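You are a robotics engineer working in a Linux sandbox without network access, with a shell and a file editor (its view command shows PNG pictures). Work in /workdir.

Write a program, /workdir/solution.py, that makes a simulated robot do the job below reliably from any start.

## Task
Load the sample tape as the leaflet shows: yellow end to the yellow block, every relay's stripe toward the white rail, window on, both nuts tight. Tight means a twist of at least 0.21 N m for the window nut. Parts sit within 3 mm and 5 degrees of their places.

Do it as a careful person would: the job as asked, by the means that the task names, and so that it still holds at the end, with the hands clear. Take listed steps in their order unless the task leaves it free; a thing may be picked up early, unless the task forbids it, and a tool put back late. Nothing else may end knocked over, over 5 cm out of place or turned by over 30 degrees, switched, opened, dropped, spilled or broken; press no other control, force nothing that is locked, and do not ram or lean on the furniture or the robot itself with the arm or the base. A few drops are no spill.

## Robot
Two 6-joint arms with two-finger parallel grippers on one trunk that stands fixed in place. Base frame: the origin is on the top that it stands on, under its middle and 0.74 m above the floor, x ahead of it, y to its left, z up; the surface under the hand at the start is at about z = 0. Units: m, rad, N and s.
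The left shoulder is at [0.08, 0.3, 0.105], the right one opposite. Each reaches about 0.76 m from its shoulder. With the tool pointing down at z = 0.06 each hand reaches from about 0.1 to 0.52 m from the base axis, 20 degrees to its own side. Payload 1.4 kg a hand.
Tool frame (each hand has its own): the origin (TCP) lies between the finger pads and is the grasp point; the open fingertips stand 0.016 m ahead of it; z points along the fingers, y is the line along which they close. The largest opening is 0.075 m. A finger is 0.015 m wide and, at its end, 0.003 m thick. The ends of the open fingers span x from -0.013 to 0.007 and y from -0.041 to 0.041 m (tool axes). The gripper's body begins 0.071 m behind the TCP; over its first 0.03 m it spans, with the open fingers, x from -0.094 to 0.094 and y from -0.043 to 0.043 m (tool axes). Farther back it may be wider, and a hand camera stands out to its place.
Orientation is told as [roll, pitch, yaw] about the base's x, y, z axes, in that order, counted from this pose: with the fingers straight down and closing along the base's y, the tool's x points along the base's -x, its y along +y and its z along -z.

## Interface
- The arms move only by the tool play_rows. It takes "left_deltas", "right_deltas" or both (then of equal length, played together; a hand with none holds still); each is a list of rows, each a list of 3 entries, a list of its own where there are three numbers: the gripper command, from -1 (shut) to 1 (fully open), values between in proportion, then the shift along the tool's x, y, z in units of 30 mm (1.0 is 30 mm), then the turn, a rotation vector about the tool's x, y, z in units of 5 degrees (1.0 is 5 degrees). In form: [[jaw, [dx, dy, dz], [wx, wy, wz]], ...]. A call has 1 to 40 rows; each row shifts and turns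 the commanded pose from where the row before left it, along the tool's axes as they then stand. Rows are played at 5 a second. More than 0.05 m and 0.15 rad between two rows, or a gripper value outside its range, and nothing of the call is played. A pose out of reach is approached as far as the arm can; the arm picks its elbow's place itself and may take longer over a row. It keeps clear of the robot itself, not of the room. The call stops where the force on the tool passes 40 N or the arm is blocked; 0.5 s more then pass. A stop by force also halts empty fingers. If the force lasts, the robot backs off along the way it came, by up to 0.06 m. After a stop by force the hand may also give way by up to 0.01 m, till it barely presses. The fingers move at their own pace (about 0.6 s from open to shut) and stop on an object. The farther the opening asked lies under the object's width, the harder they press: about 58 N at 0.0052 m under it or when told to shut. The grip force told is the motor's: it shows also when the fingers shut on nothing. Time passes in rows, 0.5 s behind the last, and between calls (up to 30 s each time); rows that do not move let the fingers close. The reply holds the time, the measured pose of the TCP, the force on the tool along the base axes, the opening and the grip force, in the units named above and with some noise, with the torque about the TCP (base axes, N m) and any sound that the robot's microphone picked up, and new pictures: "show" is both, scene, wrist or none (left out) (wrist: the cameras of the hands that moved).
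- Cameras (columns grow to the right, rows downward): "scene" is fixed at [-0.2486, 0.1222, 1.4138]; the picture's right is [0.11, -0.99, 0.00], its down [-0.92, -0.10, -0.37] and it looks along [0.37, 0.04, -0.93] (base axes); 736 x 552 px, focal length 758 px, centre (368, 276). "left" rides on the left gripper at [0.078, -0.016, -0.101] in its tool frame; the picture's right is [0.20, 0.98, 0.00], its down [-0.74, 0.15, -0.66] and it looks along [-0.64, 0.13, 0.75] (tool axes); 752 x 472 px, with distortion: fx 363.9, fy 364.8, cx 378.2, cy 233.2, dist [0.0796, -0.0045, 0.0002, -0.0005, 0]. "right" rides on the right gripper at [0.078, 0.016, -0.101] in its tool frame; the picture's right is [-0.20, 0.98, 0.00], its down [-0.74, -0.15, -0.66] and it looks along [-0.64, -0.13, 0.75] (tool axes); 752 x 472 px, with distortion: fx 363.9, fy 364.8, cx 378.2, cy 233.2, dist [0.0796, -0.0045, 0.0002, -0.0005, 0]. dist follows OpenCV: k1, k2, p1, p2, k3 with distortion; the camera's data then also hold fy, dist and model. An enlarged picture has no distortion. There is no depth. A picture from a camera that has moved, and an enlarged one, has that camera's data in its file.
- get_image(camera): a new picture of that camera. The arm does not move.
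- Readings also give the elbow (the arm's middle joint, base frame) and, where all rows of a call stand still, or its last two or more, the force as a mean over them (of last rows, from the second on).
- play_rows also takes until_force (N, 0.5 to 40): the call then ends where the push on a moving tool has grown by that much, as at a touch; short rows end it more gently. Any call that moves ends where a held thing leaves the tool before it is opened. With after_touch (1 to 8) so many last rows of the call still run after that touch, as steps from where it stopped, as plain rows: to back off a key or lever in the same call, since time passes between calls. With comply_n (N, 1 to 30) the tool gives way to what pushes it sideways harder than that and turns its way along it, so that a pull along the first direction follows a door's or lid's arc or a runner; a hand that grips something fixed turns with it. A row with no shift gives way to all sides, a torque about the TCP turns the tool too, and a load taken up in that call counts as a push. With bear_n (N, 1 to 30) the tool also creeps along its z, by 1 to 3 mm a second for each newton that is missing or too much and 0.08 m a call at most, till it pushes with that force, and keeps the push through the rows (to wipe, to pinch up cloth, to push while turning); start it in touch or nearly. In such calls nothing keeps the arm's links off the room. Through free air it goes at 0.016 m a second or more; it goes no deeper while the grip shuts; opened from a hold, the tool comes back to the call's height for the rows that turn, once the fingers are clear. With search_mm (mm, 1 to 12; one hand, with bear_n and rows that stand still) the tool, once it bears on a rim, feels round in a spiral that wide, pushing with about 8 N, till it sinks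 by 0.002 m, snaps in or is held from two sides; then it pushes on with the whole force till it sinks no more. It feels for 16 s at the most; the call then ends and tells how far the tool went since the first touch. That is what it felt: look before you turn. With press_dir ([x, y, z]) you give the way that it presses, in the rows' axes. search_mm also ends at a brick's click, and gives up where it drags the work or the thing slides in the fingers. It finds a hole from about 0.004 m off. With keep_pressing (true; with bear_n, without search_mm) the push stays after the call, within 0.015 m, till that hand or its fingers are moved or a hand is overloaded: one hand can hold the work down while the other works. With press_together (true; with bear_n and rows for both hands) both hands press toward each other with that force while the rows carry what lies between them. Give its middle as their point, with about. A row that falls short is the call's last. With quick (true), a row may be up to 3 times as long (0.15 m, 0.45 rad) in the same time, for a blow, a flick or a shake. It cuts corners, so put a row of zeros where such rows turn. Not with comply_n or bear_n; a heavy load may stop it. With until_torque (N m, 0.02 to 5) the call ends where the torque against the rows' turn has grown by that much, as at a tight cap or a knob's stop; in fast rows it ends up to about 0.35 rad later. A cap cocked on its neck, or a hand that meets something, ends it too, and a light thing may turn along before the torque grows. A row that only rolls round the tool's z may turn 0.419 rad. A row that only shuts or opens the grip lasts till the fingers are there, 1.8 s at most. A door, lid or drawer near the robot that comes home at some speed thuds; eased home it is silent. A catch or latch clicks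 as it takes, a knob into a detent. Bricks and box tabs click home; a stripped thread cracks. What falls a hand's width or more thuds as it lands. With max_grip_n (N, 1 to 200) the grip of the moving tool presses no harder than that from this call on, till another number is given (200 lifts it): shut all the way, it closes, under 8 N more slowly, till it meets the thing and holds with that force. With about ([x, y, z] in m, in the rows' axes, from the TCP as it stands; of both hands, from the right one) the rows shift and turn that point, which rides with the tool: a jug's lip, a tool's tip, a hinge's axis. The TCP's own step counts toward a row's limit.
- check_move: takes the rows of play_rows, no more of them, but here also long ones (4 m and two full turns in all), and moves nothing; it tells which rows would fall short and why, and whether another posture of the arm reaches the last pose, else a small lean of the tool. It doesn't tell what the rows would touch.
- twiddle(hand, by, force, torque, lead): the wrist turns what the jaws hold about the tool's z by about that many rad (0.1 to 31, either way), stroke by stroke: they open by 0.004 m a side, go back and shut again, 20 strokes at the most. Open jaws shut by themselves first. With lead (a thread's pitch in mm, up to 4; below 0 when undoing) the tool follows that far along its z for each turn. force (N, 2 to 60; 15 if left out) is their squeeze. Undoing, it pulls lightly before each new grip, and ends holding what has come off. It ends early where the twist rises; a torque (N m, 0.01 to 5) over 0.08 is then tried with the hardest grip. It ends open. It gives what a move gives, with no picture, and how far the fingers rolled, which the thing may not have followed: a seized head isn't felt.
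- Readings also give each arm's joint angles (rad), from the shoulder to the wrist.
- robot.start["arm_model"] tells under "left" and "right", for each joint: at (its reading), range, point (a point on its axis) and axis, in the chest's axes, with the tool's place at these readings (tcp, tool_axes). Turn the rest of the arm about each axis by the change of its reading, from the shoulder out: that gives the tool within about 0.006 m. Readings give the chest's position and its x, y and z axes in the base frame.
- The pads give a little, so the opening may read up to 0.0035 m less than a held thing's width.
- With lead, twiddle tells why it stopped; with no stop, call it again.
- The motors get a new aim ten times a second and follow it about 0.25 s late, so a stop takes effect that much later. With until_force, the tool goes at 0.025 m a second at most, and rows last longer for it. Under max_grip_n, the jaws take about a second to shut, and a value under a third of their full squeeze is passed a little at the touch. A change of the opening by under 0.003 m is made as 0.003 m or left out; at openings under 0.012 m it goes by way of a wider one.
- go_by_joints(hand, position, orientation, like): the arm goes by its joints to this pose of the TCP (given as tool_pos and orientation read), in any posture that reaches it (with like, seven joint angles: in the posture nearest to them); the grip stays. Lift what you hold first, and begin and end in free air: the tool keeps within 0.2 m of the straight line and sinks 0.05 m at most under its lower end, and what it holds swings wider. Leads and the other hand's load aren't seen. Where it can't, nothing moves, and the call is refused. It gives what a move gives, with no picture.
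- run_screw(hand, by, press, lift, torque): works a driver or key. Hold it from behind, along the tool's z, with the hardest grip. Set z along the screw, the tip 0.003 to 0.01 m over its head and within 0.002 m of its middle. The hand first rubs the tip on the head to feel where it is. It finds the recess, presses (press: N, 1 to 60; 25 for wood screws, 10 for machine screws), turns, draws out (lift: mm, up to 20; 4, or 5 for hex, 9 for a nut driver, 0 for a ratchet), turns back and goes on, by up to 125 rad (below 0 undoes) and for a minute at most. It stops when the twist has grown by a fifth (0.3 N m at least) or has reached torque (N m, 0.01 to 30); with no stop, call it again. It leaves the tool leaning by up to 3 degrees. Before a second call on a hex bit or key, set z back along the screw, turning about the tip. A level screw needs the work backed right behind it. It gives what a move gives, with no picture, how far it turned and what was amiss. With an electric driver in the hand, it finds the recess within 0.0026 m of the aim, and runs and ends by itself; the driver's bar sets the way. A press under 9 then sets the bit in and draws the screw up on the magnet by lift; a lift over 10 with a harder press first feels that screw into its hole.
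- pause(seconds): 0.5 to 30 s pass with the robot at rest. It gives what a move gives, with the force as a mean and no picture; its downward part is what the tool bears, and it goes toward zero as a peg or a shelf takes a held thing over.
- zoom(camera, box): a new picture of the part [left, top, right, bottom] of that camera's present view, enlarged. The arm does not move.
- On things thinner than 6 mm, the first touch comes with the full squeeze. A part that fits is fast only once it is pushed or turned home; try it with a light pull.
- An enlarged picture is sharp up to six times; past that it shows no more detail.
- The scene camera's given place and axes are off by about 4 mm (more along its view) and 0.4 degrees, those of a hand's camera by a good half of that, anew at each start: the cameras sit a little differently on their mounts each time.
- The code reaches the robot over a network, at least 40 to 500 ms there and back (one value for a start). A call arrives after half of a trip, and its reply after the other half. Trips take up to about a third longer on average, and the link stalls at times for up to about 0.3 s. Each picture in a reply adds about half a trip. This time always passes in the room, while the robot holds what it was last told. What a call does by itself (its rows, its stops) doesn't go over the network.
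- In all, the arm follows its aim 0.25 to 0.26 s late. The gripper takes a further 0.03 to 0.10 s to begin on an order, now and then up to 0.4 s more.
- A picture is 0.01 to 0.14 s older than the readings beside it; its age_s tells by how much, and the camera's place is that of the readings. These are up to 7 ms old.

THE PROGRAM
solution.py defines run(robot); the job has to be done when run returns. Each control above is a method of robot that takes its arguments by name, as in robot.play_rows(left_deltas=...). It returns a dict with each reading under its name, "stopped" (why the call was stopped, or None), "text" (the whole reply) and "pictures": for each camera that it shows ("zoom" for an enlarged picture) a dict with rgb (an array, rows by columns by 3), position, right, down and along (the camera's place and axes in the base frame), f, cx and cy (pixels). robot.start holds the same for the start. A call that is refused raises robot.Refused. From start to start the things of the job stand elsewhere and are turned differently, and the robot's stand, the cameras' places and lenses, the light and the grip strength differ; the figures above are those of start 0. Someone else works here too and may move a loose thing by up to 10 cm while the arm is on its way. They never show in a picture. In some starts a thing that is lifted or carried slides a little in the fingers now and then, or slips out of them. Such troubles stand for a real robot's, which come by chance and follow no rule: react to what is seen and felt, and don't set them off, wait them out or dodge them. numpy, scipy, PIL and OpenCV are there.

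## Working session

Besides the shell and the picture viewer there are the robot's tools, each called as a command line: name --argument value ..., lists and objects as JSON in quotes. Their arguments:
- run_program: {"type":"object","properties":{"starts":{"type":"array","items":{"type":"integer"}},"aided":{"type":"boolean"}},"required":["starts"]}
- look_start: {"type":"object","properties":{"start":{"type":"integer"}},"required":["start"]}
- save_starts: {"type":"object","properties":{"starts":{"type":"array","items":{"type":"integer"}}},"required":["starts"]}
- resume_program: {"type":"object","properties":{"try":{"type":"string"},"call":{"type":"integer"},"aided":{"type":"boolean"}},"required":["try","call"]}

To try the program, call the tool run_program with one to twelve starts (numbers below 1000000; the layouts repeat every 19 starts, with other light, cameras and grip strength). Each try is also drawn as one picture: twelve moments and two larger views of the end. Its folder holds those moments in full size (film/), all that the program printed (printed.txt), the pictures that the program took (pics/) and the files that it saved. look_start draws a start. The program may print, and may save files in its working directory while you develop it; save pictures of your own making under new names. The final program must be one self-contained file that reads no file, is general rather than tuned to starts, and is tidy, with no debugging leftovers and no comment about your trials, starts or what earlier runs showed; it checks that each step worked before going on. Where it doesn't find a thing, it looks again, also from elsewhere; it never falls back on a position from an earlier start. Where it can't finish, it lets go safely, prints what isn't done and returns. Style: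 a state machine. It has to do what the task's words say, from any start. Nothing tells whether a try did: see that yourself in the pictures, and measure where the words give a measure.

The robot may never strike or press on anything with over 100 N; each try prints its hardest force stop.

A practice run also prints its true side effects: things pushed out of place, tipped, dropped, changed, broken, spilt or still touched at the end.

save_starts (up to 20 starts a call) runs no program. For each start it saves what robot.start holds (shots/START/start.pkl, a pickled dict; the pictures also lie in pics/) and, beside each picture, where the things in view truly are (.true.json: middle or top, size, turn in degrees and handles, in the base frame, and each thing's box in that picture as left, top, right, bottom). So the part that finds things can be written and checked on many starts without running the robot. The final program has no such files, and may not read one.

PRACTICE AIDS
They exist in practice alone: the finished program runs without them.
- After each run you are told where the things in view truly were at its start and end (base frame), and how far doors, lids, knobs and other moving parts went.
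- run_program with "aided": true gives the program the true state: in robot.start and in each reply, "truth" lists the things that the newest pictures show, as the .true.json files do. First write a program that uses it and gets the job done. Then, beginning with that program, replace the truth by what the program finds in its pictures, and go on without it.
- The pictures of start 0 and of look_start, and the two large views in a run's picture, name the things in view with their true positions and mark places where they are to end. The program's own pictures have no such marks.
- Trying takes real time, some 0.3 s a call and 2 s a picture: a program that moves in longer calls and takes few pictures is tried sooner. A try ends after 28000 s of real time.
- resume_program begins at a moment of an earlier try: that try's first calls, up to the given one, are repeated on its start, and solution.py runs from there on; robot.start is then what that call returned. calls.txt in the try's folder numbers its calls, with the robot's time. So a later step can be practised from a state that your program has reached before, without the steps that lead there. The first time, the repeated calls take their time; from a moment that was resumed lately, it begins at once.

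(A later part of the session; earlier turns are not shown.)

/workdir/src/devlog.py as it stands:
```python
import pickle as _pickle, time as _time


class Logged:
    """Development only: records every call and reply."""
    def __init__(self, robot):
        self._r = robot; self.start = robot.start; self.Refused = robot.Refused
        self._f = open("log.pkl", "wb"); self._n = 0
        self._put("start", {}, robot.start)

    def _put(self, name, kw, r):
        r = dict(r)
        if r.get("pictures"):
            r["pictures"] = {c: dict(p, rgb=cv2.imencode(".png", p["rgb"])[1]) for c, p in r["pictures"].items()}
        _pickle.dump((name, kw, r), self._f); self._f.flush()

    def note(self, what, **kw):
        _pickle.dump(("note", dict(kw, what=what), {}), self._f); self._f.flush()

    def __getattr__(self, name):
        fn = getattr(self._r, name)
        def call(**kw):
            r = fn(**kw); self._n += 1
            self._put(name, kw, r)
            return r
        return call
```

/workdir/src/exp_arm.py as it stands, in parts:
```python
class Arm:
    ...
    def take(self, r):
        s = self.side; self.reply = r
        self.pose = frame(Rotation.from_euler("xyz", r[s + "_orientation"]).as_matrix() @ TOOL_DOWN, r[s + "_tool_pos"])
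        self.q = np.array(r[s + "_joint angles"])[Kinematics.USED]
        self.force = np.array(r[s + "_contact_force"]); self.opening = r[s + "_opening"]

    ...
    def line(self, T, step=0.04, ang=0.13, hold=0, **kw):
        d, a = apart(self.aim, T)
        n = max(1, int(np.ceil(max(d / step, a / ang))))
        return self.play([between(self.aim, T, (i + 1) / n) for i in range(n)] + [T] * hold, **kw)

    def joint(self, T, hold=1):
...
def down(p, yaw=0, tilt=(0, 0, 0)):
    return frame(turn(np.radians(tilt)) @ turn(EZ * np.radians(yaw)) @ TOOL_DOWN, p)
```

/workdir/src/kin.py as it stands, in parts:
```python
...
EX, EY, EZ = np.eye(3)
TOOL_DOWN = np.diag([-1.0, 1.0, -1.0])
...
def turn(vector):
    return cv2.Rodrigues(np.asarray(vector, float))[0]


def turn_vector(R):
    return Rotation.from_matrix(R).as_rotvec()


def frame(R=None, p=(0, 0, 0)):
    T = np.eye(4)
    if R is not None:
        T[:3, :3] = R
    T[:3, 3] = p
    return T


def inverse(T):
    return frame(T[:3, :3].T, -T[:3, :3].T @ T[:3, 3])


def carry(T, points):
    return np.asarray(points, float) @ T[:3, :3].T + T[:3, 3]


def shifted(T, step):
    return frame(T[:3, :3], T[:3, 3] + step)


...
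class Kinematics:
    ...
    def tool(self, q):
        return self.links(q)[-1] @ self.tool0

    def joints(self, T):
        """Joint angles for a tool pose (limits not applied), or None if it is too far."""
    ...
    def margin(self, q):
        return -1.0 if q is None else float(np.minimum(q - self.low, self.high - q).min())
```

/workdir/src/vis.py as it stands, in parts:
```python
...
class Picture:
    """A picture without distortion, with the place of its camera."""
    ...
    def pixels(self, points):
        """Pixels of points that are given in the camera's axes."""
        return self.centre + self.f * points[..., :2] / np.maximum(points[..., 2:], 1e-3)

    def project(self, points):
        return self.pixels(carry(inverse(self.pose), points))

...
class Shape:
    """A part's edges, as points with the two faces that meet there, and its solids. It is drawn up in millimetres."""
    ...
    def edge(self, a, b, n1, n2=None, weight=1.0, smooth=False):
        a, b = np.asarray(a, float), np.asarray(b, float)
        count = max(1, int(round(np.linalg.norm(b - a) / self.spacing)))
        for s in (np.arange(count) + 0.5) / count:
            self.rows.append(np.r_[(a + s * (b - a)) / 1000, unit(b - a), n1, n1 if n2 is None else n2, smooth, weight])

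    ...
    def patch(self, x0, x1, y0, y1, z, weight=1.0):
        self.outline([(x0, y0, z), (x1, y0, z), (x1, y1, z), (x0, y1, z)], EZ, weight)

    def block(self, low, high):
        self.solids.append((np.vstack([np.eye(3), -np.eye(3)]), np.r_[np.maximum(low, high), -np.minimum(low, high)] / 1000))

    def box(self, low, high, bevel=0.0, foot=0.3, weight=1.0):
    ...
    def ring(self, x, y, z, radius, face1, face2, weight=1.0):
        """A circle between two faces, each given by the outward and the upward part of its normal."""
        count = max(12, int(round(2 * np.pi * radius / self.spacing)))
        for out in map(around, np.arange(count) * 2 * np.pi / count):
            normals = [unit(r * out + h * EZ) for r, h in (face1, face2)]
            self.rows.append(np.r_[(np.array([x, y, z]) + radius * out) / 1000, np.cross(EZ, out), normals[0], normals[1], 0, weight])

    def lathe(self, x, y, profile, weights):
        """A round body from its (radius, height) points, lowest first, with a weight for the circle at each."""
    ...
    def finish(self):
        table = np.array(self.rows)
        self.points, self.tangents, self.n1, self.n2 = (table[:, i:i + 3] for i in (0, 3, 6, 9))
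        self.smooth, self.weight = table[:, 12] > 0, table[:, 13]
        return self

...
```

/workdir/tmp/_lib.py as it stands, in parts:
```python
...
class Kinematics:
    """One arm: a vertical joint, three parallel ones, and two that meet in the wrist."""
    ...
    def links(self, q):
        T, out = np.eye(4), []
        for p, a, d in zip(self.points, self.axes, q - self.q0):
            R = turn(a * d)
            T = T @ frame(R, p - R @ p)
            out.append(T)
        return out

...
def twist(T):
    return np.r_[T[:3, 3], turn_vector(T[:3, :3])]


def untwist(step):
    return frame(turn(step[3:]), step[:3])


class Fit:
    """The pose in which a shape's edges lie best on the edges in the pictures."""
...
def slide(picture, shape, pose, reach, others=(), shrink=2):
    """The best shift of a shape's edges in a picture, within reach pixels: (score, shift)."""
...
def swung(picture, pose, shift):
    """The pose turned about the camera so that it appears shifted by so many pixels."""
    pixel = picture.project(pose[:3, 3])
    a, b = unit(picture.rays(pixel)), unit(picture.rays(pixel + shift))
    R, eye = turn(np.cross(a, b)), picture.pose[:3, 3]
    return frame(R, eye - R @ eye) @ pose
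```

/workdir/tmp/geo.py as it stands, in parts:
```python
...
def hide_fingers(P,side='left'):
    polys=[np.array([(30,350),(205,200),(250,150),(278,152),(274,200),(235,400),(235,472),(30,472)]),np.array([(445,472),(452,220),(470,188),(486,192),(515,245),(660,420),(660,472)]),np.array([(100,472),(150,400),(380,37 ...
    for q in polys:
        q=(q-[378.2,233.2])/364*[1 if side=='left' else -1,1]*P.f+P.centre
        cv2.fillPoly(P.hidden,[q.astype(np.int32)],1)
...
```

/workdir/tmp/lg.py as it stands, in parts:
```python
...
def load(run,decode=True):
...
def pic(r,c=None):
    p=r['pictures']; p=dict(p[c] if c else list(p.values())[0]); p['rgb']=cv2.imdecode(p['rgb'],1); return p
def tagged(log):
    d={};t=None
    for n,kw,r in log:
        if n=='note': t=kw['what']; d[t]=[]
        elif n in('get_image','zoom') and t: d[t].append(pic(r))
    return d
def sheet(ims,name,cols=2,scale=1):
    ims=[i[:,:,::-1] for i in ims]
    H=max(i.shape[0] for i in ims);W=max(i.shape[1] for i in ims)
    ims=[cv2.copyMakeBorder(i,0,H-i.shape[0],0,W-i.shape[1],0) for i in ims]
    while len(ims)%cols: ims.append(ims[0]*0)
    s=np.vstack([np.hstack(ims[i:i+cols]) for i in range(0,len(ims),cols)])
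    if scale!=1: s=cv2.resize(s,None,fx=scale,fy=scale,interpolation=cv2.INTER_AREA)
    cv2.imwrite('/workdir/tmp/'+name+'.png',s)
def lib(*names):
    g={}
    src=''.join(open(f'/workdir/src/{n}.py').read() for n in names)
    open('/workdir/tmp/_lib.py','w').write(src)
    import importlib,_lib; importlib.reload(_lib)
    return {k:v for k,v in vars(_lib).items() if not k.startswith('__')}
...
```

View /workdir/tmp/a.png

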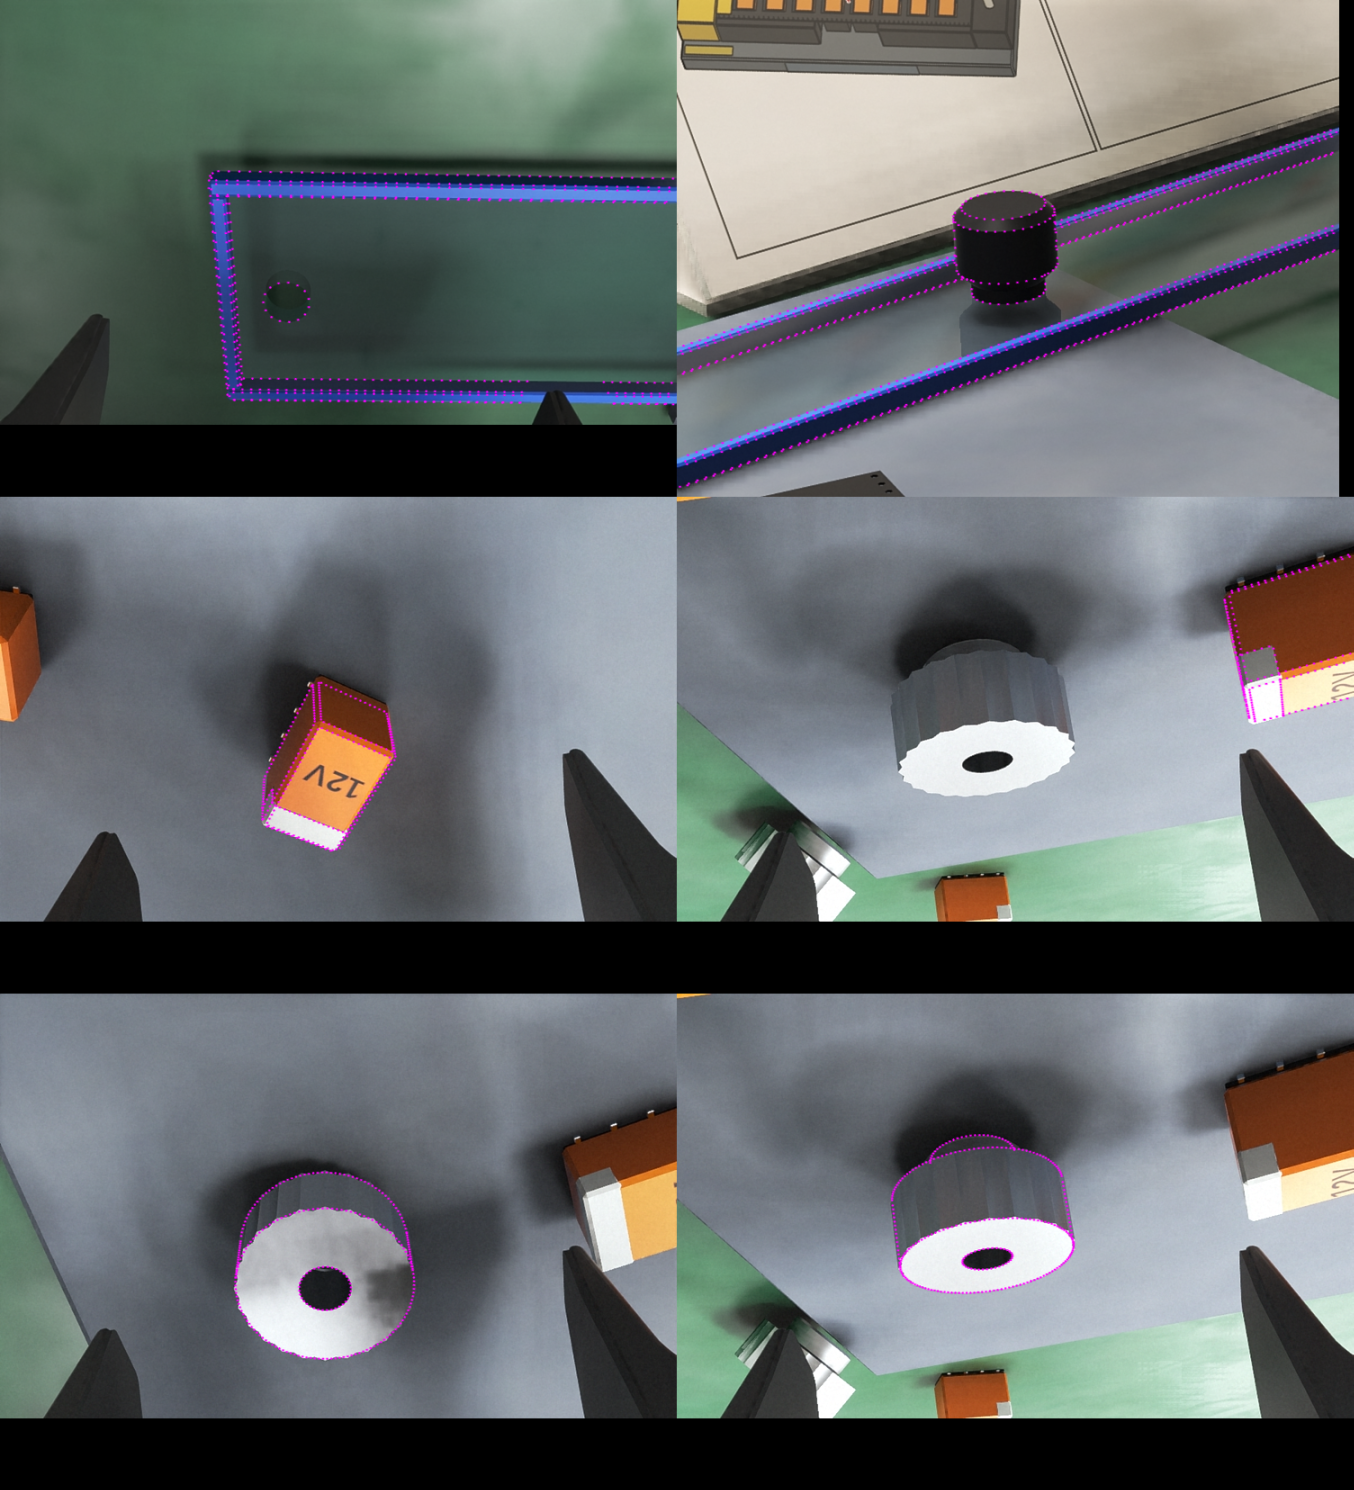

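```bash
cd /workdir
cat > src/parts.py <<'E'


# ---------------------------------------------------------------- the parts

STUD_X, STUD_TOP, BLOCK_TOP, PLATE_TOP = 0.122, 0.0585, 0.0375, 0.016
STRIP_HEIGHT, POCKET_PITCH = 0.021, 0.024


def jig_shape(spacing=3):
    """x from the yellow to the black block, y toward the white rail, z = 0 at the table."""
    s = Shape(spacing)
    s.box((-138, -45, 2), (138, 45, 16), 1.5)
    for end in (-1, 1):
        s.box((end * 106.5, -28, 14), (end * 138, 28, 37.5), 1.0, foot=0)
        s.box((end * 26, 15.15, 14), (end * 106.5, 43.15, 35.8), 0.8, foot=0)
        s.box((end * 26, -15.15, 14), (end * 106.5, -27.15, 35.8), 0.8, foot=0)
        s.lathe(end * 122, 0, [(4, 37.5), (4, 56.9), (3, 58.5)], (0.3, 0.5, 1))
    s.patch(-136.5, -100.4, -41.5, -32.5, 16)
    return s.finish()


def strip_shape(spacing=2):
    """x from the yellow end on, z = 0 under the pockets."""
    s = Shape(spacing)
    s.patch(-106, 106, -22, 22, 21)
    s.block((-106, -22, 20.5), (106, 22, 21))
    for x in (np.arange(8) - 3.5) * 24:
        s.patch(x - 9.3, x + 9.3, -13.3, 13.3, 21)
        s.box((x - 9.85, -13.8, 0), (x + 9.85, 13.8, 20), foot=1, weight=0.3)
    s.edge((-94.2, -18, 21), (-94.2, 18, 21), EZ)
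    for side in (-1, 1):
        s.edge((-106, side * 18, 21), (-94.2, side * 18, 21), EZ)
    return s.finish()


def window_shape(spacing=3):
    s = Shape(spacing)
    for side in (-1, 1):
        s.box((-136, side * 26, 0), (136, side * 23, 5.1), 0.5, foot=1)
        s.box((side * 136, -23, 0), (side * 133, 23, 5.1), 0.5, foot=1, weight=2)
        s.ring(side * 122, 0, 5, 4.9, (0, 1), (0, 1), 0.5)
    s.lathe(0, 0, [(8, 5), (8, 9), (11, 11), (11, 23), (9, 25)], (1, 0, 2, 2, 2))
    return s.finish()


def relay_shape(spacing=1):
    """The origin in its middle, the stripe toward +y."""
    s = Shape(spacing)
    s.box((-8, -12, -7.5), (8, 12, 9), 0.8, foot=1)
    s.edge((-8, 6.6, 9), (8, 6.6, 9), EZ, weight=2)
    s.edge((-8, 12, 3.6), (8, 12, 3.6), EY, weight=2)
    for side in (-1, 1):
        s.edge((side * 8, 6.6, 3.6), (side * 8, 6.6, 9), side * EX, weight=2)
        s.edge((side * 8, 6.6, 3.6), (side * 8, 12, 3.6), side * EX, weight=2)
    return s.finish()


def nut_shape(spacing=0.8):
    """The origin in the middle of its axis, the hub toward -z."""
    s = Shape(spacing)
    s.lathe(0, 0, [(9, -9), (9, -3.01), (14, -3), (14, 9)], (0.5, 0, 1, 1))
    s.ring(0, 0, 9, 4.1, (0, 1), (0, 1), 3)
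    s.ring(0, 0, -9, 4.1, (0, -1), (0, -1), 3)
    return s.finish()
E
cat > src/exp3.py <<'E'

def run(robot):
    robot = Logged(robot)
    L, R = Arm(robot, "left"), Arm(robot, "right")
    truth = {t["name"]: t for t in robot.start["truth"]}
    jig = truth["tape jig"]; J = frame(turn(EZ * np.radians(jig["yaw"])), jig["centre"][:2] + [0])
    rng = np.random.default_rng(1)
    for arm, other, sg in ((L, R, 1), (R, L, -1)):
        cam = inverse(arm.pose) @ Picture(robot.start["pictures"][arm.side]).pose
        other.joint(down((0.25, -sg * 0.5, 0.14), -sg * 40))
        P = Picture(robot.start["pictures"][arm.side])
        n = 0
        while n < 28:
            q = rng.uniform(arm.kin.low, arm.kin.high) if n % 4 == 0 else arm.q + rng.normal(0, 1, 6) * [.03, .03, .03, .03, .03, .05] if n % 4 == 1 else arm.q + rng.normal(0, .35, 6)
            if arm.kin.margin(q) < 0.05: continue
            T = arm.kin.tool(q)
            if T[2, 2] > -0.75: continue
            q0 = arm.kin.joints(arm.aim); ok = True
            for s in np.linspace(0.1, 1, 10):
                A = arm.kin.tool(q0 + s * (q - q0)); pts = carry(A, [(0, 0, 0.016), (-0.09, 0.05, -0.07), (-0.09, -0.05, -0.07), (0.09, 0, -0.09), (-0.09, 0, -0.2)])
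                if pts[:, 2].min() < 0.075 or (pts[:, 0] - 0.4 * pts[:, 2]).max() > 0.47 or pts[:, 0].min() < 0.12: ok = False
            if not ok: continue
            P.pose = T @ cam
            loc = carry(inverse(P.pose), carry(J, [(-0.06, 0, 0.03), (0.06, 0, 0.03)])); px = P.pixels(loc)
            if loc[:, 2].min() < 0.08 or loc[:, 2].max() > 0.36 or px[:, 1].min() < 30 or px[:, 1].max() > 200 or px[:, 0].min() < 100 or px[:, 0].max() > 650: continue
            arm.joint(T); robot.note(f"{arm.side}{n}", aim=arm.aim, q=arm.q, pose=arm.pose, force=arm.force)
            u = int(np.clip(px[:, 0].mean(), 200, 552)); robot.zoom(camera=arm.side, box=[u - 200, 0, u + 200, 251])
            n += 1
        arm.joint(down((0.3, sg * 0.3, 0.14), 0))
E
cat src/kin.py src/vis.py src/devlog.py src/exp_arm.py src/exp3.py > solution.py
cd tmp; python3 -c "
from lg import *
d=tagged(load(6))
def grid(p,step=50):
    im=(255*(p['rgb']/255.)**.6).astype(np.uint8).copy()
    for x in range(0,752,step): cv2.line(im,(x,0),(x,472),(255,255,0) if x%100==0 else (0,200,200),1); cv2.putText(im,str(x),(x+2,12),0,.4,(255,0,0))
    for y in range(0,472,step): cv2.line(im,(0,y),(752,y),(255,255,0) if y%100==0 else (0,200,200),1); cv2.putText(im,str(y),(2,y-2),0,.4,(255,0,0))
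    return im
print({k:v for k,v in d['fingright1'][0].items() if k!='rgb'},{k:v for k,v in d['fingright1'][1].items() if k!='rgb'})
sheet([grid(d[k][i]) for i in (0,1) for k in ('fingright1','fingright-1')],'a')
"
```

```text
{'position': array([ 0.3203, -0.2786,  0.2245]), 'right': array([0.2061, 0.9785, 0.0054]), 'down': array([ 0.7622, -0.164 ,  0.6262]), 'along': array([ 0.6137, -0.1249, -0.7796]), 'f': 375.7, 'cx': 377.3, 'cy': 233.1, 'age_s': 0.027} {'position': array([ 0.3203, -0.2786,  0.2245]), 'right': array([0.2061, 0.9785, 0.0054]), 'down': array([ 0.7622, -0.164 ,  0.6262]), 'along': array([ 0.6137, -0.1249, -0.7796]), 'f': 920.5, 'cx': 320.2, 'cy': 283.3, 'age_s': 0.057}
```

run_program --starts '[15,1,6]' --aided true

```text
start 15: the program ran to its end; ended at 224 s after 116 calls; force stops 0; side effects: none; picture: runs/007_start15/film.png
truly, at the start (base frame, m): tape jig middle [0.273, 0.023, 0.029], turned -88.0 degrees; carrier strip middle [0.239, 0.399, 0.019], turned 146.0 degrees; relay middle [0.378, -0.122, 0.008], turned 81.0 degrees; relay middle [0.416, -0.332, 0.017], turned 112.0 degrees; relay middle [0.492, -0.336, 0.009], turned -53.0 degrees; relay middle [0.285, -0.379, 0.017], turned -6.0 degrees; relay middle [0.38, 0.134, 0.009], turned 87.0 degrees; relay middle [0.355, -0.247, 0.017], turned -96.0 degrees; relay middle [0.355, -0.313, 0.017], turned -168.0 degrees; relay middle [0.146, -0.438, 0.009], turned -85.0 degrees; jig window middle [0.415, 0.424, 0.021], turned 100.0 degrees; window nut middle [0.325, -0.444, 0.009], turned -175.0 degrees; window nut middle [0.223, -0.314, 0.017], turned 17.0 degrees; relay kit board middle [0.345, -0.28, 0.004], turned -90.0 degrees; window kit board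 middle [0.347, 0.362, 0.004], turned -88.0 degrees; anti-static t-shirt middle [0.602, 0.473, 0.044], its own corners (two of the hem, then the upper outer ends) [[0.508, 0.464, 0.004], [0.613, 0.492, 0.002], [0.521, 0.343, 0.012], [0.532, 0.532, 0.001]], the middle of its top edge [0.712, 0.44, 0.005], 12% lying open
truly, at the end (base frame, m): tape jig middle [0.273, 0.023, 0.029], turned -88.0 degrees; carrier strip middle [0.239, 0.399, 0.019], turned 146.0 degrees; relay middle [0.378, -0.122, 0.008], turned 81.0 degrees; relay middle [0.416, -0.332, 0.017], turned 112.0 degrees; relay middle [0.492, -0.336, 0.009], turned -53.0 degrees; relay middle [0.285, -0.379, 0.017], turned -6.0 degrees; relay middle [0.38, 0.134, 0.009], turned 87.0 degrees; relay middle [0.355, -0.247, 0.017], turned -96.0 degrees; relay middle [0.355, -0.313, 0.017], turned -168.0 degrees; relay middle [0.146, -0.438, 0.009], turned -85.0 degrees; jig window middle [0.415, 0.424, 0.021], turned 100.0 degrees; window nut middle [0.325, -0.444, 0.009], turned -175.0 degrees; window nut middle [0.223, -0.314, 0.017], turned 17.0 degrees; relay kit board middle [0.345, -0.28, 0.004], turned -90.0 degrees; window kit board middle [0.347, 0.362, 0.004], turned -88.0 degrees; shielding bag middle [0.41, 0.82, 0.065]

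start 1: the program ran to its end; ended at 212 s after 116 calls; force stops 0; side effects: none; picture: runs/007_start1/film.png
truly, at the start (base frame, m): tape jig middle [0.269, 0.095, 0.029], turned -90.0 degrees; carrier strip middle [0.236, 0.422, 0.019], turned -118.0 degrees; relay middle [0.365, -0.04, 0.009], turned 109.0 degrees; relay middle [0.379, -0.403, 0.009], turned -162.0 degrees; relay middle [0.285, -0.329, 0.017], turned -6.0 degrees; relay middle [0.396, 0.006, 0.009], turned 51.0 degrees; relay middle [0.355, -0.197, 0.017], turned -96.0 degrees; relay middle [0.355, -0.263, 0.017], turned -168.0 degrees; relay middle [0.275, -0.418, 0.009], turned -177.0 degrees; jig window middle [0.422, 0.352, 0.021], turned -90.0 degrees; window nut middle [0.226, -0.286, 0.017], turned -9.0 degrees; relay kit board middle [0.345, -0.23, 0.004], turned -90.0 degrees; window kit board middle [0.351, 0.39, 0.004], turned -90.0 degrees; leaflet middle [0.615, 0.081, 0.133], turned -90.0 degrees; anti-static t-shirt middle [0.602, 0.523, 0.044], its own corners (two of the hem, then the upper outer ends) [[0.508, 0.514, 0.004], [0.613, 0.542, 0.002], [0.521, 0.393, 0.012], [0.532, 0.582, 0.001]], the middle of its top edge [0.712, 0.49, 0.005], 12% lying open
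truly, at the end (base frame, m): tape jig middle [0.269, 0.095, 0.029], turned -90.0 degrees; carrier strip middle [0.236, 0.422, 0.019], turned -118.0 degrees; relay middle [0.379, -0.403, 0.009], turned -162.0 degrees; relay middle [0.285, -0.329, 0.017], turned -6.0 degrees; relay middle [0.396, 0.006, 0.009], turned 51.0 degrees; relay middle [0.355, -0.197, 0.017], turned -96.0 degrees; relay middle [0.355, -0.263, 0.017], turned -168.0 degrees; relay middle [0.275, -0.418, 0.009], turned -177.0 degrees; jig window middle [0.422, 0.352, 0.021], turned -90.0 degrees; window nut middle [0.226, -0.286, 0.017], turned -9.0 degrees; relay kit board middle [0.345, -0.23, 0.004], turned -90.0 degrees; window kit board middle [0.351, 0.39, 0.004], turned -90.0 degrees; anti-static t-shirt middle [0.602, 0.523, 0.044], its own corners (two of the hem, then the upper outer ends) [[0.508, 0.514, 0.004], [0.613, 0.542, 0.002], [0.521, 0.393, 0.012], [0.532, 0.582, 0.001]], the middle of its top edge [0.712, 0.49, 0.005], 12% lying open

start 6: the program ran to its end; ended at 194 s after 116 calls; force stops 0; side effects: none; picture: runs/007_start6/film.png
truly, at the start (base frame, m): tape jig middle [0.296, 0.093, 0.029], turned -89.0 degrees; carrier strip middle [0.33, 0.499, 0.019], turned -53.0 degrees; relay middle [0.381, 0.154, 0.009], turned -24.0 degrees; relay middle [0.453, -0.247, 0.017], turned -3.0 degrees; relay middle [0.501, -0.272, 0.009], turned -60.0 degrees; relay middle [0.271, -0.328, 0.017], turned -7.0 degrees; relay middle [0.222, 0.112, 0.009], turned 9.0 degrees; relay middle [0.344, -0.197, 0.017], turned -97.0 degrees; relay middle [0.342, -0.263, 0.017], turned -169.0 degrees; jig window middle [0.2, 0.41, 0.019], turned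 -88.0 degrees; window nut middle [0.441, -0.344, 0.017], turned 40.0 degrees; window nut middle [0.176, -0.207, 0.009], turned -101.0 degrees; relay kit board middle [0.333, -0.23, 0.004], turned -91.0 degrees; window kit board middle [0.335, 0.414, 0.004], turned -86.0 degrees; leaflet middle [0.615, 0.078, 0.133], turned -90.0 degrees; anti-static t-shirt middle [0.602, 0.523, 0.044], its own corners (two of the hem, then the upper outer ends) [[0.508, 0.514, 0.004], [0.613, 0.542, 0.002], [0.521, 0.393, 0.012], [0.532, 0.582, 0.001]], the middle of its top edge [0.712, 0.49, 0.005], 12% lying open
truly, at the end (base frame, m): tape jig middle [0.296, 0.093, 0.029], turned -89.0 degrees; carrier strip middle [0.33, 0.499, 0.019], turned -53.0 degrees; relay middle [0.381, 0.154, 0.009], turned -24.0 degrees; relay middle [0.453, -0.247, 0.017], turned -3.0 degrees; relay middle [0.501, -0.272, 0.009], turned -60.0 degrees; relay middle [0.271, -0.328, 0.017], turned -7.0 degrees; relay middle [0.222, 0.112, 0.009], turned 9.0 degrees; relay middle [0.344, -0.197, 0.017], turned -97.0 degrees; relay middle [0.342, -0.263, 0.017], turned -169.0 degrees; relay middle [0.264, -0.413, 0.009], turned -5.0 degrees; jig window middle [0.2, 0.41, 0.019], turned -88.0 degrees; window nut middle [0.441, -0.344, 0.017], turned 40.0 degrees; window nut middle [0.176, -0.207, 0.009], turned -101.0 degrees; relay kit board middle [0.333, -0.23, 0.004], turned -91.0 degrees; window kit board middle [0.335, 0.414, 0.004], turned -86.0 degrees; anti-static t-shirt middle [0.602, 0.523, 0.044], its own corners (two of the hem, then the upper outer ends) [[0.508, 0.514, 0.004], [0.613, 0.542, 0.002], [0.521, 0.393, 0.012], [0.532, 0.582, 0.001]], the middle of its top edge [0.712, 0.49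, 0.005], 12% lying open
```

View /workdir/tmp/a.png

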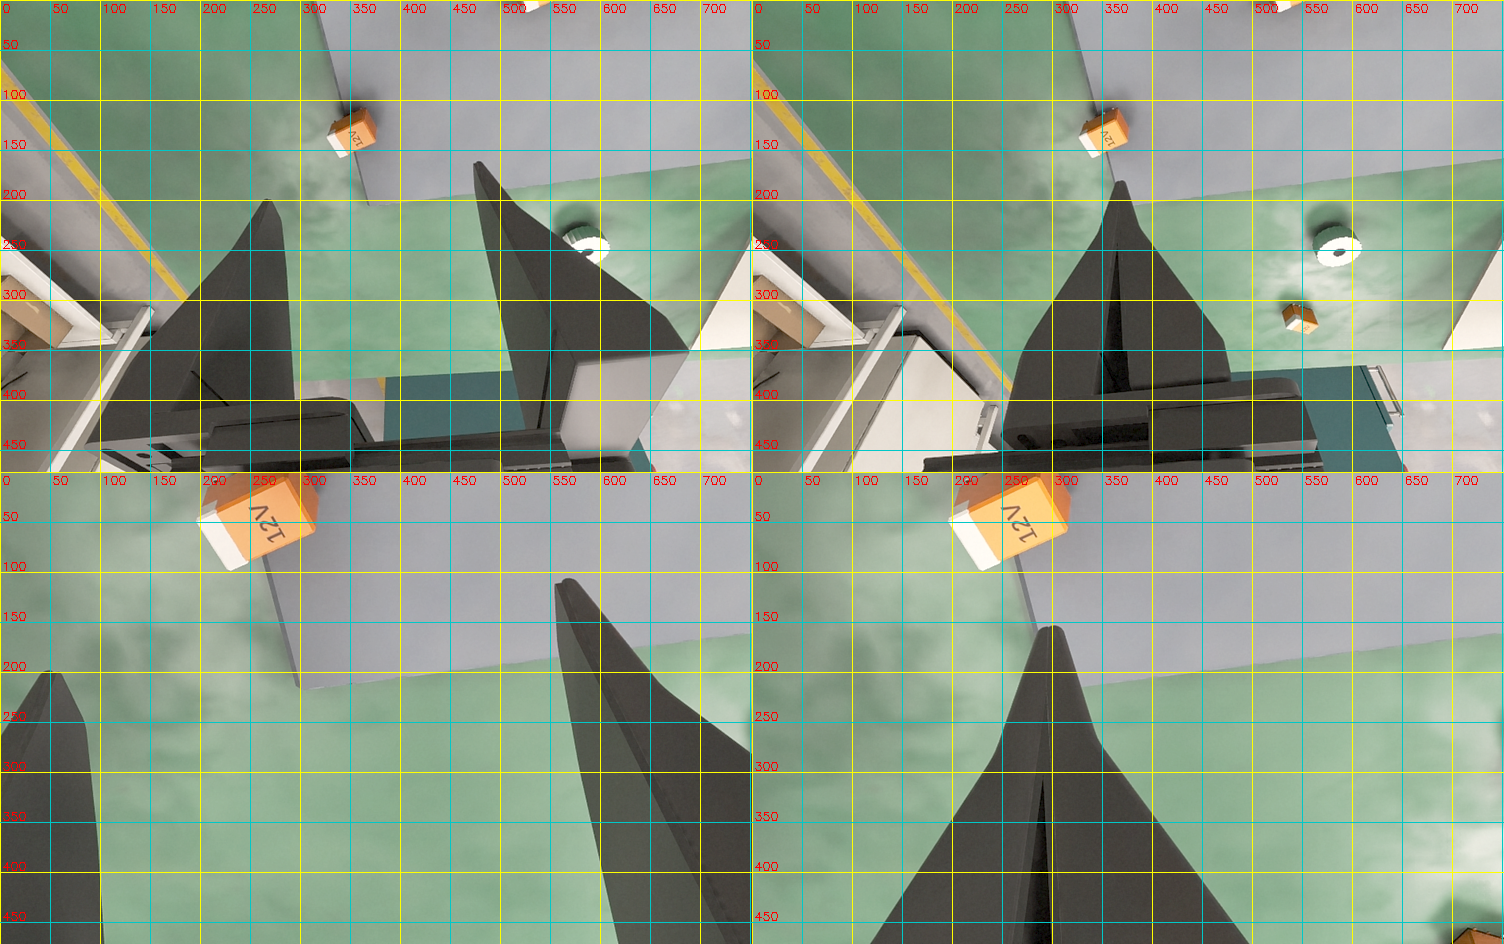

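```bash
cd /workdir/tmp; cat > cal_fit.py <<'E'
from geo import *
globals().update(lib('kin','vis','parts'))
S=jig_shape()
res={}
for run in ('007_start15','007_start1','007_start6'):
    log=load('/workdir/runs/'+run); st=log[0][2]
    jig=[t for t in st['truth'] if t['name']=='tape jig'][0]; J=frame(turn(EZ*np.radians(jig['yaw'])),jig['centre'][:2]+[0])
    rows=[]
    for i,(n,kw,r) in enumerate(log):
        if n!='note': continue
        side='left' if kw['what'].startswith('left') else 'right'
        P=Picture(pic(log[i+1][2])); hide_fingers(P,side)
        best=None
        for yaw in (-8,-4,0,4,8):
            R=turn(EZ*np.radians(yaw)); c=P.pose[:3,3]; T=frame(R,c-R@c)@J
            sc,sh=slide(P,S,T,100)
            f=Fit([P],S,swung(P,T,sh),reaches=(14,10,8,6,5,4,3,2,2))
            if best is None or f.score>best.score: best=f
        rows.append(dict(side=side,cam=P.pose,seen=inverse(P.pose)@best.pose,score=best.score,info=best.information,**kw))
    res[run]=(st['arm_model'],st['chest position'],J,rows)
    print(run,np.array([r['score'] for r in rows]))
pickle.dump(res,open('cal.pkl','wb'))
E
time python3 cal_fit.py
```

```text
007_start15 [0.63 0.62 0.74 0.72 0.71 0.71 0.7  0.7  0.68 0.7  0.68 0.72 0.62 0.6  0.58 0.7  0.64 0.66 0.56 0.55 0.72 0.71 0.71 0.64 0.61 0.63 0.62 0.72 0.   0.   0.68 0.46 0.
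 0.   0.08 0.   0.05 0.13 0.15 0.17 0.01 0.44 0.27 0.88 0.67 0.7  0.   0.   0.71 0.66 0.21 0.64 0.   0.   0.33 0.25]
007_start1 [0.69 0.66 0.79 0.75 0.68 0.7  0.76 0.75 0.74 0.75 0.73 0.74 0.73 0.74 0.75 0.67 0.68 0.7  0.73 0.73 0.72 0.73 0.72 0.72 0.72 0.7  0.76 0.48 0.54 0.48 0.82 0.17 0.
 0.   0.   0.76 0.   0.   0.   0.   0.23 0.2  0.   0.   0.   0.   0.   0.   0.   0.   0.   0.2  0.24 0.24 0.13 0.  ]
007_start6 [0.66 0.67 0.69 0.73 0.6  0.59 0.65 0.61 0.71 0.72 0.71 0.73 0.69 0.71 0.73 0.73 0.69 0.69 0.75 0.7  0.57 0.62 0.71 0.7  0.75 0.73 0.74 0.72 0.   0.04 0.1  0.14 0.
 0.27 0.06 0.09 0.   0.78 0.16 0.   0.32 0.51 0.78 0.49 0.78 0.74 0.34 0.   0.51 0.49 0.68 0.   0.02 0.   0.04 0.  ]
real	0m37.934s
user	0m37.900s
sys	0m0.147s
```

```bash
cd /workdir/tmp; cat > cal_reg.py <<'E'
from geo import *
from scipy.optimize import least_squares
res=pickle.load(open('cal.pkl','rb'))
def grav(k,q):
    Ls=k.links(q); p=k.points
    coms=[(1,carry(Ls[1],(p[1]+p[2])/2),1.0),(2,carry(Ls[2],(p[2]+p[3])/2),0.9),(3,carry(Ls[3],k.wrist0*.5+p[3]*.5),0.4),(4,carry(Ls[4],k.wrist0),0.35),(5,carry(Ls[5],k.wrist0+[0,0,-0.07]),0.7)]
    t=np.zeros(6)
    for j in range(6):
        a=Ls[j][:3,:3]@k.axes[j]; o=carry(Ls[j],p[j])
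        t[j]=sum(a@np.cross(c-o,-9.81*m*EZ) for i,c,m in coms if i>=j)
    return t
for run,(am,ch,J,rows) in res.items():
    k=Kinematics(am['left'],np.array(ch)); rows=[r for r in rows if r['side']=='left' and r['score']>0.58]
    cams=[inverse(r['pose'])@r['cam'] for r in rows]
    cam=frame(Rotation.from_matrix([c[:3,:3] for c in cams]).mean().as_matrix(),np.mean([c[:3,3] for c in cams],0))
    for r in rows:
        r['qq']=k.joints(r['cam']@inverse(cam)); r['g']=grav(k,r['qq']); r['qa']=k.joints(r['aim'])
    if run=='007_start15': print(cam.round(5).tolist()); print('q diff',np.abs([r['qq']-r['q'] for r in rows]).max(0)*57)
    def resid(x,terms):
        out=[]
        for r in rows:
            dq=x[:6].copy()
            if 'g' in terms: dq+=x[18:24]*r['g']
            if 'b' in terms: dq+=x[24:30]*np.tanh(r['g']/0.1)
            if 'f' in terms: dq+=x[30:36]*(r['qa']-r['qq'])
            if 's' in terms: dq+=x[36:42]*(r['qq']-k.q0)
            T=untwist(x[12:18])@k.tool(r['qq']+dq)@cam@untwist(x[6:12])@r['seen']
            e=twist(inverse(J)@T); out.append(e*[1e3,1e3,1e3,57.3*2,57.3*2,57.3*2])
        return np.r_[np.ravel(out),x[:6]*3,x[6:9]*100,x[9:12]*60,x[12:15]*[100,100,100],x[15:18]*[1000,1000,30],x[18:30]*3,x[30:36]*.2,x[36:]*3]
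    print(run,len(rows))
    for terms in ('','g','gb','gf','gs','gbfs'):
        s=least_squares(resid,np.zeros(42),args=(terms,)); x=s.x; e=s.fun[:6*len(rows)].reshape(-1,6)
        print(' ',terms.ljust(5),'rms',e.std(0)*[1,1,1,.5,.5,.5],'off',np.degrees(x[:6]),'mount',x[6:9]*1e3,np.degrees(x[9:12]),'base',x[12:15]*1e3)
        if terms in('g','gbfs'): print('      g',np.degrees(x[18:24]),'b',np.degrees(x[24:30]),'f',x[30:36],'s',x[36:]*100)
E
time python3 cal_reg.py
```

```text
[[0.20318, -0.73872, -0.64265, 0.07859], [0.97914, 0.15312, 0.13356, -0.01638], [-0.00026, -0.65639, 0.75442, -0.10014], [0.0, 0.0, 0.0, 1.0]]
q diff [0.15 0.15 0.13 0.17 0.06 0.12]
007_start15 25
        rms [0.69 0.82 0.59 0.16 0.17 0.2 ] off [ 0.12  0.12  0.28 -1.25  0.01 -1.7 ] mount [-2.27 -0.73 -0.67] [-0.15  0.13  0.18] base [-2.06 -1.68 -0.97]
  g     rms [0.64 0.74 0.52 0.17 0.15 0.18] off [ 0.02 -0.82  0.28 -1.29  0.07 -1.67] mount [-2.04  0.17 -1.03] [-0.02  0.13  0.17] base [-1.68 -2.9  -1.86]
      g [-0.    0.11  0.06  0.22  0.02 -0.47] b [0. 0. 0. 0. 0. 0.] f [0. 0. 0. 0. 0. 0.] s [0. 0. 0. 0. 0. 0.]
  gb    rms [0.64 0.74 0.48 0.15 0.14 0.18] off [ 0.09 -0.36  0.24 -1.47  0.09 -1.64] mount [-2.08 -0.07 -0.67] [-0.01  0.14  0.18] base [-1.84 -2.48 -1.18]
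  gf    rms [0.54 0.63 0.53 0.16 0.14 0.13] off [-0.06 -0.96  0.6  -1.14  0.12 -1.72] mount [-1.85  0.14 -1.41] [0.02 0.1  0.14] base [-1.58 -3.6  -2.45]
  gs    rms [0.63 0.72 0.5  0.16 0.14 0.17] off [ 0.22 -2.37  0.8  -1.23  0.12 -1.66] mount [-2.04 -0.26 -1.15] [-0.03  0.1   0.15] base [-1.9  -2.69 -2.19]
  gbfs  rms [0.41 0.52 0.46 0.13 0.13 0.12] off [ 0.3  -1.86  1.05 -1.38  0.25 -1.72] mount [-1.85 -0.6  -1.09] [0.06 0.09 0.14] base [-2.13 -2.89 -1.57]
      g [-0.    0.45 -0.32  0.16 -0.46  0.27] b [-0.   -1.86  1.05  0.03  0.49  2.72] f [-0.55 -0.06 -0.01 -0.06 -0.1  -0.29] s [-0.39 -5.1  -0.98 -0.94  1.48 -0.17]
007_start1 27
        rms [0.83 0.69 0.87 0.41 0.3  0.19] off [-0.92 -0.09  0.    2.66  1.73 -0.88] mount [ 1.87 -0.1  -0.01] [-0.23  0.17  0.11] base [ 5.29 -2.45 -6.86]
  g     rms [0.68 0.56 0.78 0.39 0.26 0.17] off [-1.05 -1.15  0.23  2.33  1.81 -0.84] mount [ 2.62 -0.07  0.39] [-0.09  0.11  0.03] base [ 5.74 -3.48 -5.02]
      g [ 0.    0.15  0.07  0.5   0.29 -6.15] b [0. 0. 0. 0. 0. 0.] f [0. 0. 0. 0. 0. 0.] s [0. 0. 0. 0. 0. 0.]
  gb    rms [0.63 0.54 0.77 0.38 0.25 0.15] off [-1.09 -0.48  0.06  2.48  1.79 -0.78] mount [ 2.7  -0.95  1.01] [-0.16  0.08 -0.  ] base [ 5.6  -3.57 -4.59]
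  gf    rms [0.48 0.44 0.67 0.36 0.25 0.08] off [-0.94 -0.98  0.4   2.08  1.85 -0.81] mount [ 2.59 -0.38  0.47] [-0.08  0.16  0.08] base [ 5.47 -3.35 -3.67]
  gs    rms [0.67 0.51 0.68 0.36 0.25 0.15] off [-0.71 -2.    0.56  1.41  1.9  -0.69] mount [ 2.32  1.01 -0.84] [-0.05  0.13  0.06] base [ 5.37 -3.2  -2.8 ]
  gbfs  rms [0.35 0.28 0.63 0.34 0.23 0.06] off [-0.79 -1.01  0.36  1.72  1.89 -0.69] mount [ 2.43 -0.44  0.38] [-0.09  0.12  0.04] base [ 5.18 -3.21 -2.35]
      g [ 0.    0.25  0.08  0.38 -1.3  -0.51] b [ 0.   -1.01  0.36  0.1   0.36 -5.13] f [-0.56 -0.16 -0.05 -0.04 -0.14 -0.15] s [-0.27 -2.15 -0.67  0.31  0.18 -0.11]
007_start6 27
        rms [1.11 0.74 0.76 0.2  0.16 0.15] off [-0.56 -0.06 -0.5   0.93 -1.04 -0.66] mount [-0.82  1.93 -2.99] [-0.34  0.13  0.13] base [ 0.89  0.81 -5.1 ]
  g     rms [0.99 0.63 0.55 0.17 0.13 0.15] off [-0.75 -1.33 -0.55  0.77 -1.08 -0.58] mount [-0.8   2.12 -3.32] [-0.31  0.16  0.16] base [ 2.09  0.22 -4.72]
      g [ 0.    0.16  0.14  0.32  0.51 -6.57] b [0. 0. 0. 0. 0. 0.] f [0. 0. 0. 0. 0. 0.] s [0. 0. 0. 0. 0. 0.]
  gb    rms [1.01 0.56 0.52 0.16 0.13 0.13] off [-0.74 -0.62 -0.13  0.71 -1.07 -0.53] mount [-0.79  1.93 -3.31] [-0.32  0.14  0.15] base [ 2.06  0.21 -4.46]
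  gf    rms [0.82 0.44 0.56 0.14 0.12 0.11] off [-0.8  -1.3  -0.23  0.58 -1.08 -0.69] mount [-0.58  1.59 -2.81] [-0.34  0.15  0.15] base [ 1.87 -0.3  -3.06]
  gs    rms [0.96 0.57 0.5  0.13 0.15 0.16] off [-0.43  2.72 -2.96  0.32 -1.09 -0.61] mount [-0.51  1.46 -2.92] [-0.28  0.15  0.15] base [ 1.13  0.58 -2.18]
  gbfs  rms [0.75 0.42 0.51 0.11 0.15 0.12] off [-0.45 -0.58 -0.22  0.25 -1.1  -0.75] mount [-0.42  1.28 -2.75] [-0.32  0.16  0.15] base [ 1.    0.17 -1.91]
      g [-0.    0.15  0.15  0.29 -5.2   0.28] b [-0.   -0.58 -0.22  0.1   0.16  2.85] f [-0.36 -0.06 -0.02 -0.06 -0.07 -0.22] s [-0.82 -0.88 -0.47 -0.09 -4.21 -0.15]
real	0m15.223s
user	0m22.549s
sys	0m0.072s
```

```bash
cd /workdir
cat > src/exp4.py <<'E'

def run(robot):
    robot = Logged(robot)
    np.set_printoptions(precision=2, suppress=True, linewidth=160)
    L, R = Arm(robot, "left"), Arm(robot, "right")
    S = Picture(robot.start["pictures"]["scene"])
    def gj(arm, T):
        r = robot.go_by_joints(hand=arm.side, position=T[:3, 3].tolist(), orientation=Rotation.from_matrix(T[:3, :3] @ TOOL_DOWN).as_euler("xyz").tolist())
        arm.take(r); arm.aim = T
        robot.note("gj", text=r["text"], aim=T, pose=arm.pose)
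    gj(L, L.aim); gj(R, R.aim)
    for tag, yaw, jaw in (("y", 54, 1), ("x", -36, 1), ("x0", -36, -0.5)):
        L.jaw = jaw
        L.joint(down((0.3, 0.35, 0.13), yaw, np.array([0.59, 0.81, 0]) * 10), hold=4)
        for k, (h, w) in enumerate(((-0.11, 130), (-0.02, 61))):
            u, v = S.project(carry(L.pose, (-0.01, 0, h))); robot.note(f"{tag}{k}", pose=L.pose)
            robot.zoom(camera="scene", box=[int(u) - w * 4 // 3, int(v) - w, int(u) + w * 4 // 3, int(v) + w])
    L.jaw = 1
    rng = np.random.default_rng(0)
    for arm, T in ((L, down((0.3, 0.15, 0.09), 0)), (L, down((0.2, 0.35, 0.07), 80)), (R, down((0.44, -0.15, 0.06), 0))):
        arm.joint(T); q0 = arm.kin.joints(T); x = 0
        for step in [0.004] * 8 + [-0.004] * 12 + [0.002] * 16 + [-0.02, 0.02, -0.03, 0.03, -0.025, 0.025]:
            x += step
            arm.line(arm.kin.tool(q0 + x)); robot.note("db", side=arm.side, qc=q0 + x, q=arm.q, qi=arm.kin.joints(arm.pose), force=arm.force)
    # pressing on the table
    R.joint(down((0.3, -0.42, 0.06), 0)); R.jaw = -1
    R.line(down((0.3, -0.42, 0.03), 0), hold=3)
    for z in np.arange(0.027, -0.015, -0.003):
        R.line(down((0.3, -0.42, z), 0)); robot.note("press", z=z, pose=R.pose, force=R.force)
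    R.line(down((0.3, -0.42, 0.04), 0))
    r = R.line(down((0.3, -0.42, -0.02), 0), step=0.005, until_force=5); robot.note("touch", text=r["text"], stopped=r["stopped"], pose=R.pose)
    R.aim = R.pose.copy(); R.line(shifted(R.aim, 0.04 * EZ)); robot.note("after", aim=R.aim, pose=R.pose)
    r = R.line(down((0.75, -0.42, 0.1), 0)); robot.note("far", text=r["text"], stopped=r["stopped"], pose=R.pose)
    R.aim = R.pose.copy(); R.line(shifted(R.aim, -0.1 * EX)); robot.note("after", aim=R.aim, pose=R.pose)
    gj(R, down((0.2, -0.2, 0.1), 60))
    for p in ((0.1, -0.1, 0.02), (0.075, -0.075, 0.02), (0.06, -0.05, 0.02)):
      for yaw in (0, 60, 120, 180):
        D = inverse(R.aim) @ down(p, yaw)
        r = robot.check_move(right_deltas=[[1, (D[:3, 3] / 0.03).tolist(), (turn_vector(D[:3, :3]) / np.radians(5)).tolist()]])
        robot.note("check", p=p, yaw=yaw, text=r["text"], keys=list(r.keys()), margin=R.kin.margin(R.kin.joints(down(p, yaw))))
E
cat src/kin.py src/vis.py src/devlog.py src/exp_arm.py src/exp4.py > solution.py
```

```text
(no output)
```

run_program --starts '[12]'

```text
start 12: the program ran to its end; ended at 144 s after 174 calls; force stops 0; side effects: none; picture: runs/008_start12/film.png
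truly, at the start (base frame, m): tape jig middle [0.319, 0.144, 0.029], turned -91.0 degrees; carrier strip middle [0.239, 0.466, 0.019], turned -13.0 degrees; relay middle [0.199, 0.018, 0.009], turned 146.0 degrees; relay middle [0.238, -0.133, 0.017], turned -53.0 degrees; relay middle [0.412, -0.315, 0.017], turned -164.0 degrees; relay middle [0.285, -0.279, 0.017], turned -6.0 degrees; relay middle [0.421, 0.016, 0.009], turned 169.0 degrees; relay middle [0.355, -0.147, 0.017], turned -96.0 degrees; relay middle [0.355, -0.213, 0.017], turned -168.0 degrees; relay middle [0.623, -0.185, 0.009], turned 149.0 degrees; jig window middle [0.434, 0.331, 0.021], turned -85.0 degrees; window nut middle [0.532, -0.169, 0.009], turned -69.0 degrees; window nut middle [0.178, -0.149, 0.009], turned -4.0 degrees; relay kit board middle [0.345, -0.18, 0.004], turned -90.0 degrees; window kit board middle [0.346, 0.448, 0.004], turned -90.0 degrees; leaflet middle [0.598, 0.165, 0.133], turned -87.0 degrees
truly, at the end (base frame, m): tape jig middle [0.319, 0.144, 0.029], turned -91.0 degrees; carrier strip middle [0.239, 0.466, 0.019], turned -13.0 degrees; relay middle [0.199, 0.018, 0.009], turned 146.0 degrees; relay middle [0.238, -0.133, 0.017], turned -53.0 degrees; relay middle [0.412, -0.315, 0.017], turned -164.0 degrees; relay middle [0.285, -0.279, 0.017], turned -6.0 degrees; relay middle [0.421, 0.016, 0.009], turned 169.0 degrees; relay middle [0.355, -0.147, 0.017], turned -96.0 degrees; relay middle [0.355, -0.213, 0.017], turned -168.0 degrees; relay middle [0.623, -0.185, 0.009], turned 149.0 degrees; jig window middle [0.434, 0.331, 0.021], turned -85.0 degrees; window nut middle [0.532, -0.169, 0.009], turned -69.0 degrees; window nut middle [0.178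, -0.149, 0.009], turned -4.0 degrees; relay kit board middle [0.345, -0.18, 0.004], turned -90.0 degrees; window kit board middle [0.346, 0.448, 0.004], turned -90.0 degrees; leaflet middle [0.598, 0.165, 0.133], turned -87.0 degrees
STOP stopped in row 8 (right hand): the force on the tool changed by as much as was asked; the commanded pose now lies on the row's line, as far along as the tool got []
STOP None ['right hand out of reach, approached as far as the arm can: row 6 (row 6: joint 4 at its end (1 is at the shoulder); short by 0.04 m and 0.0 rad)']
```

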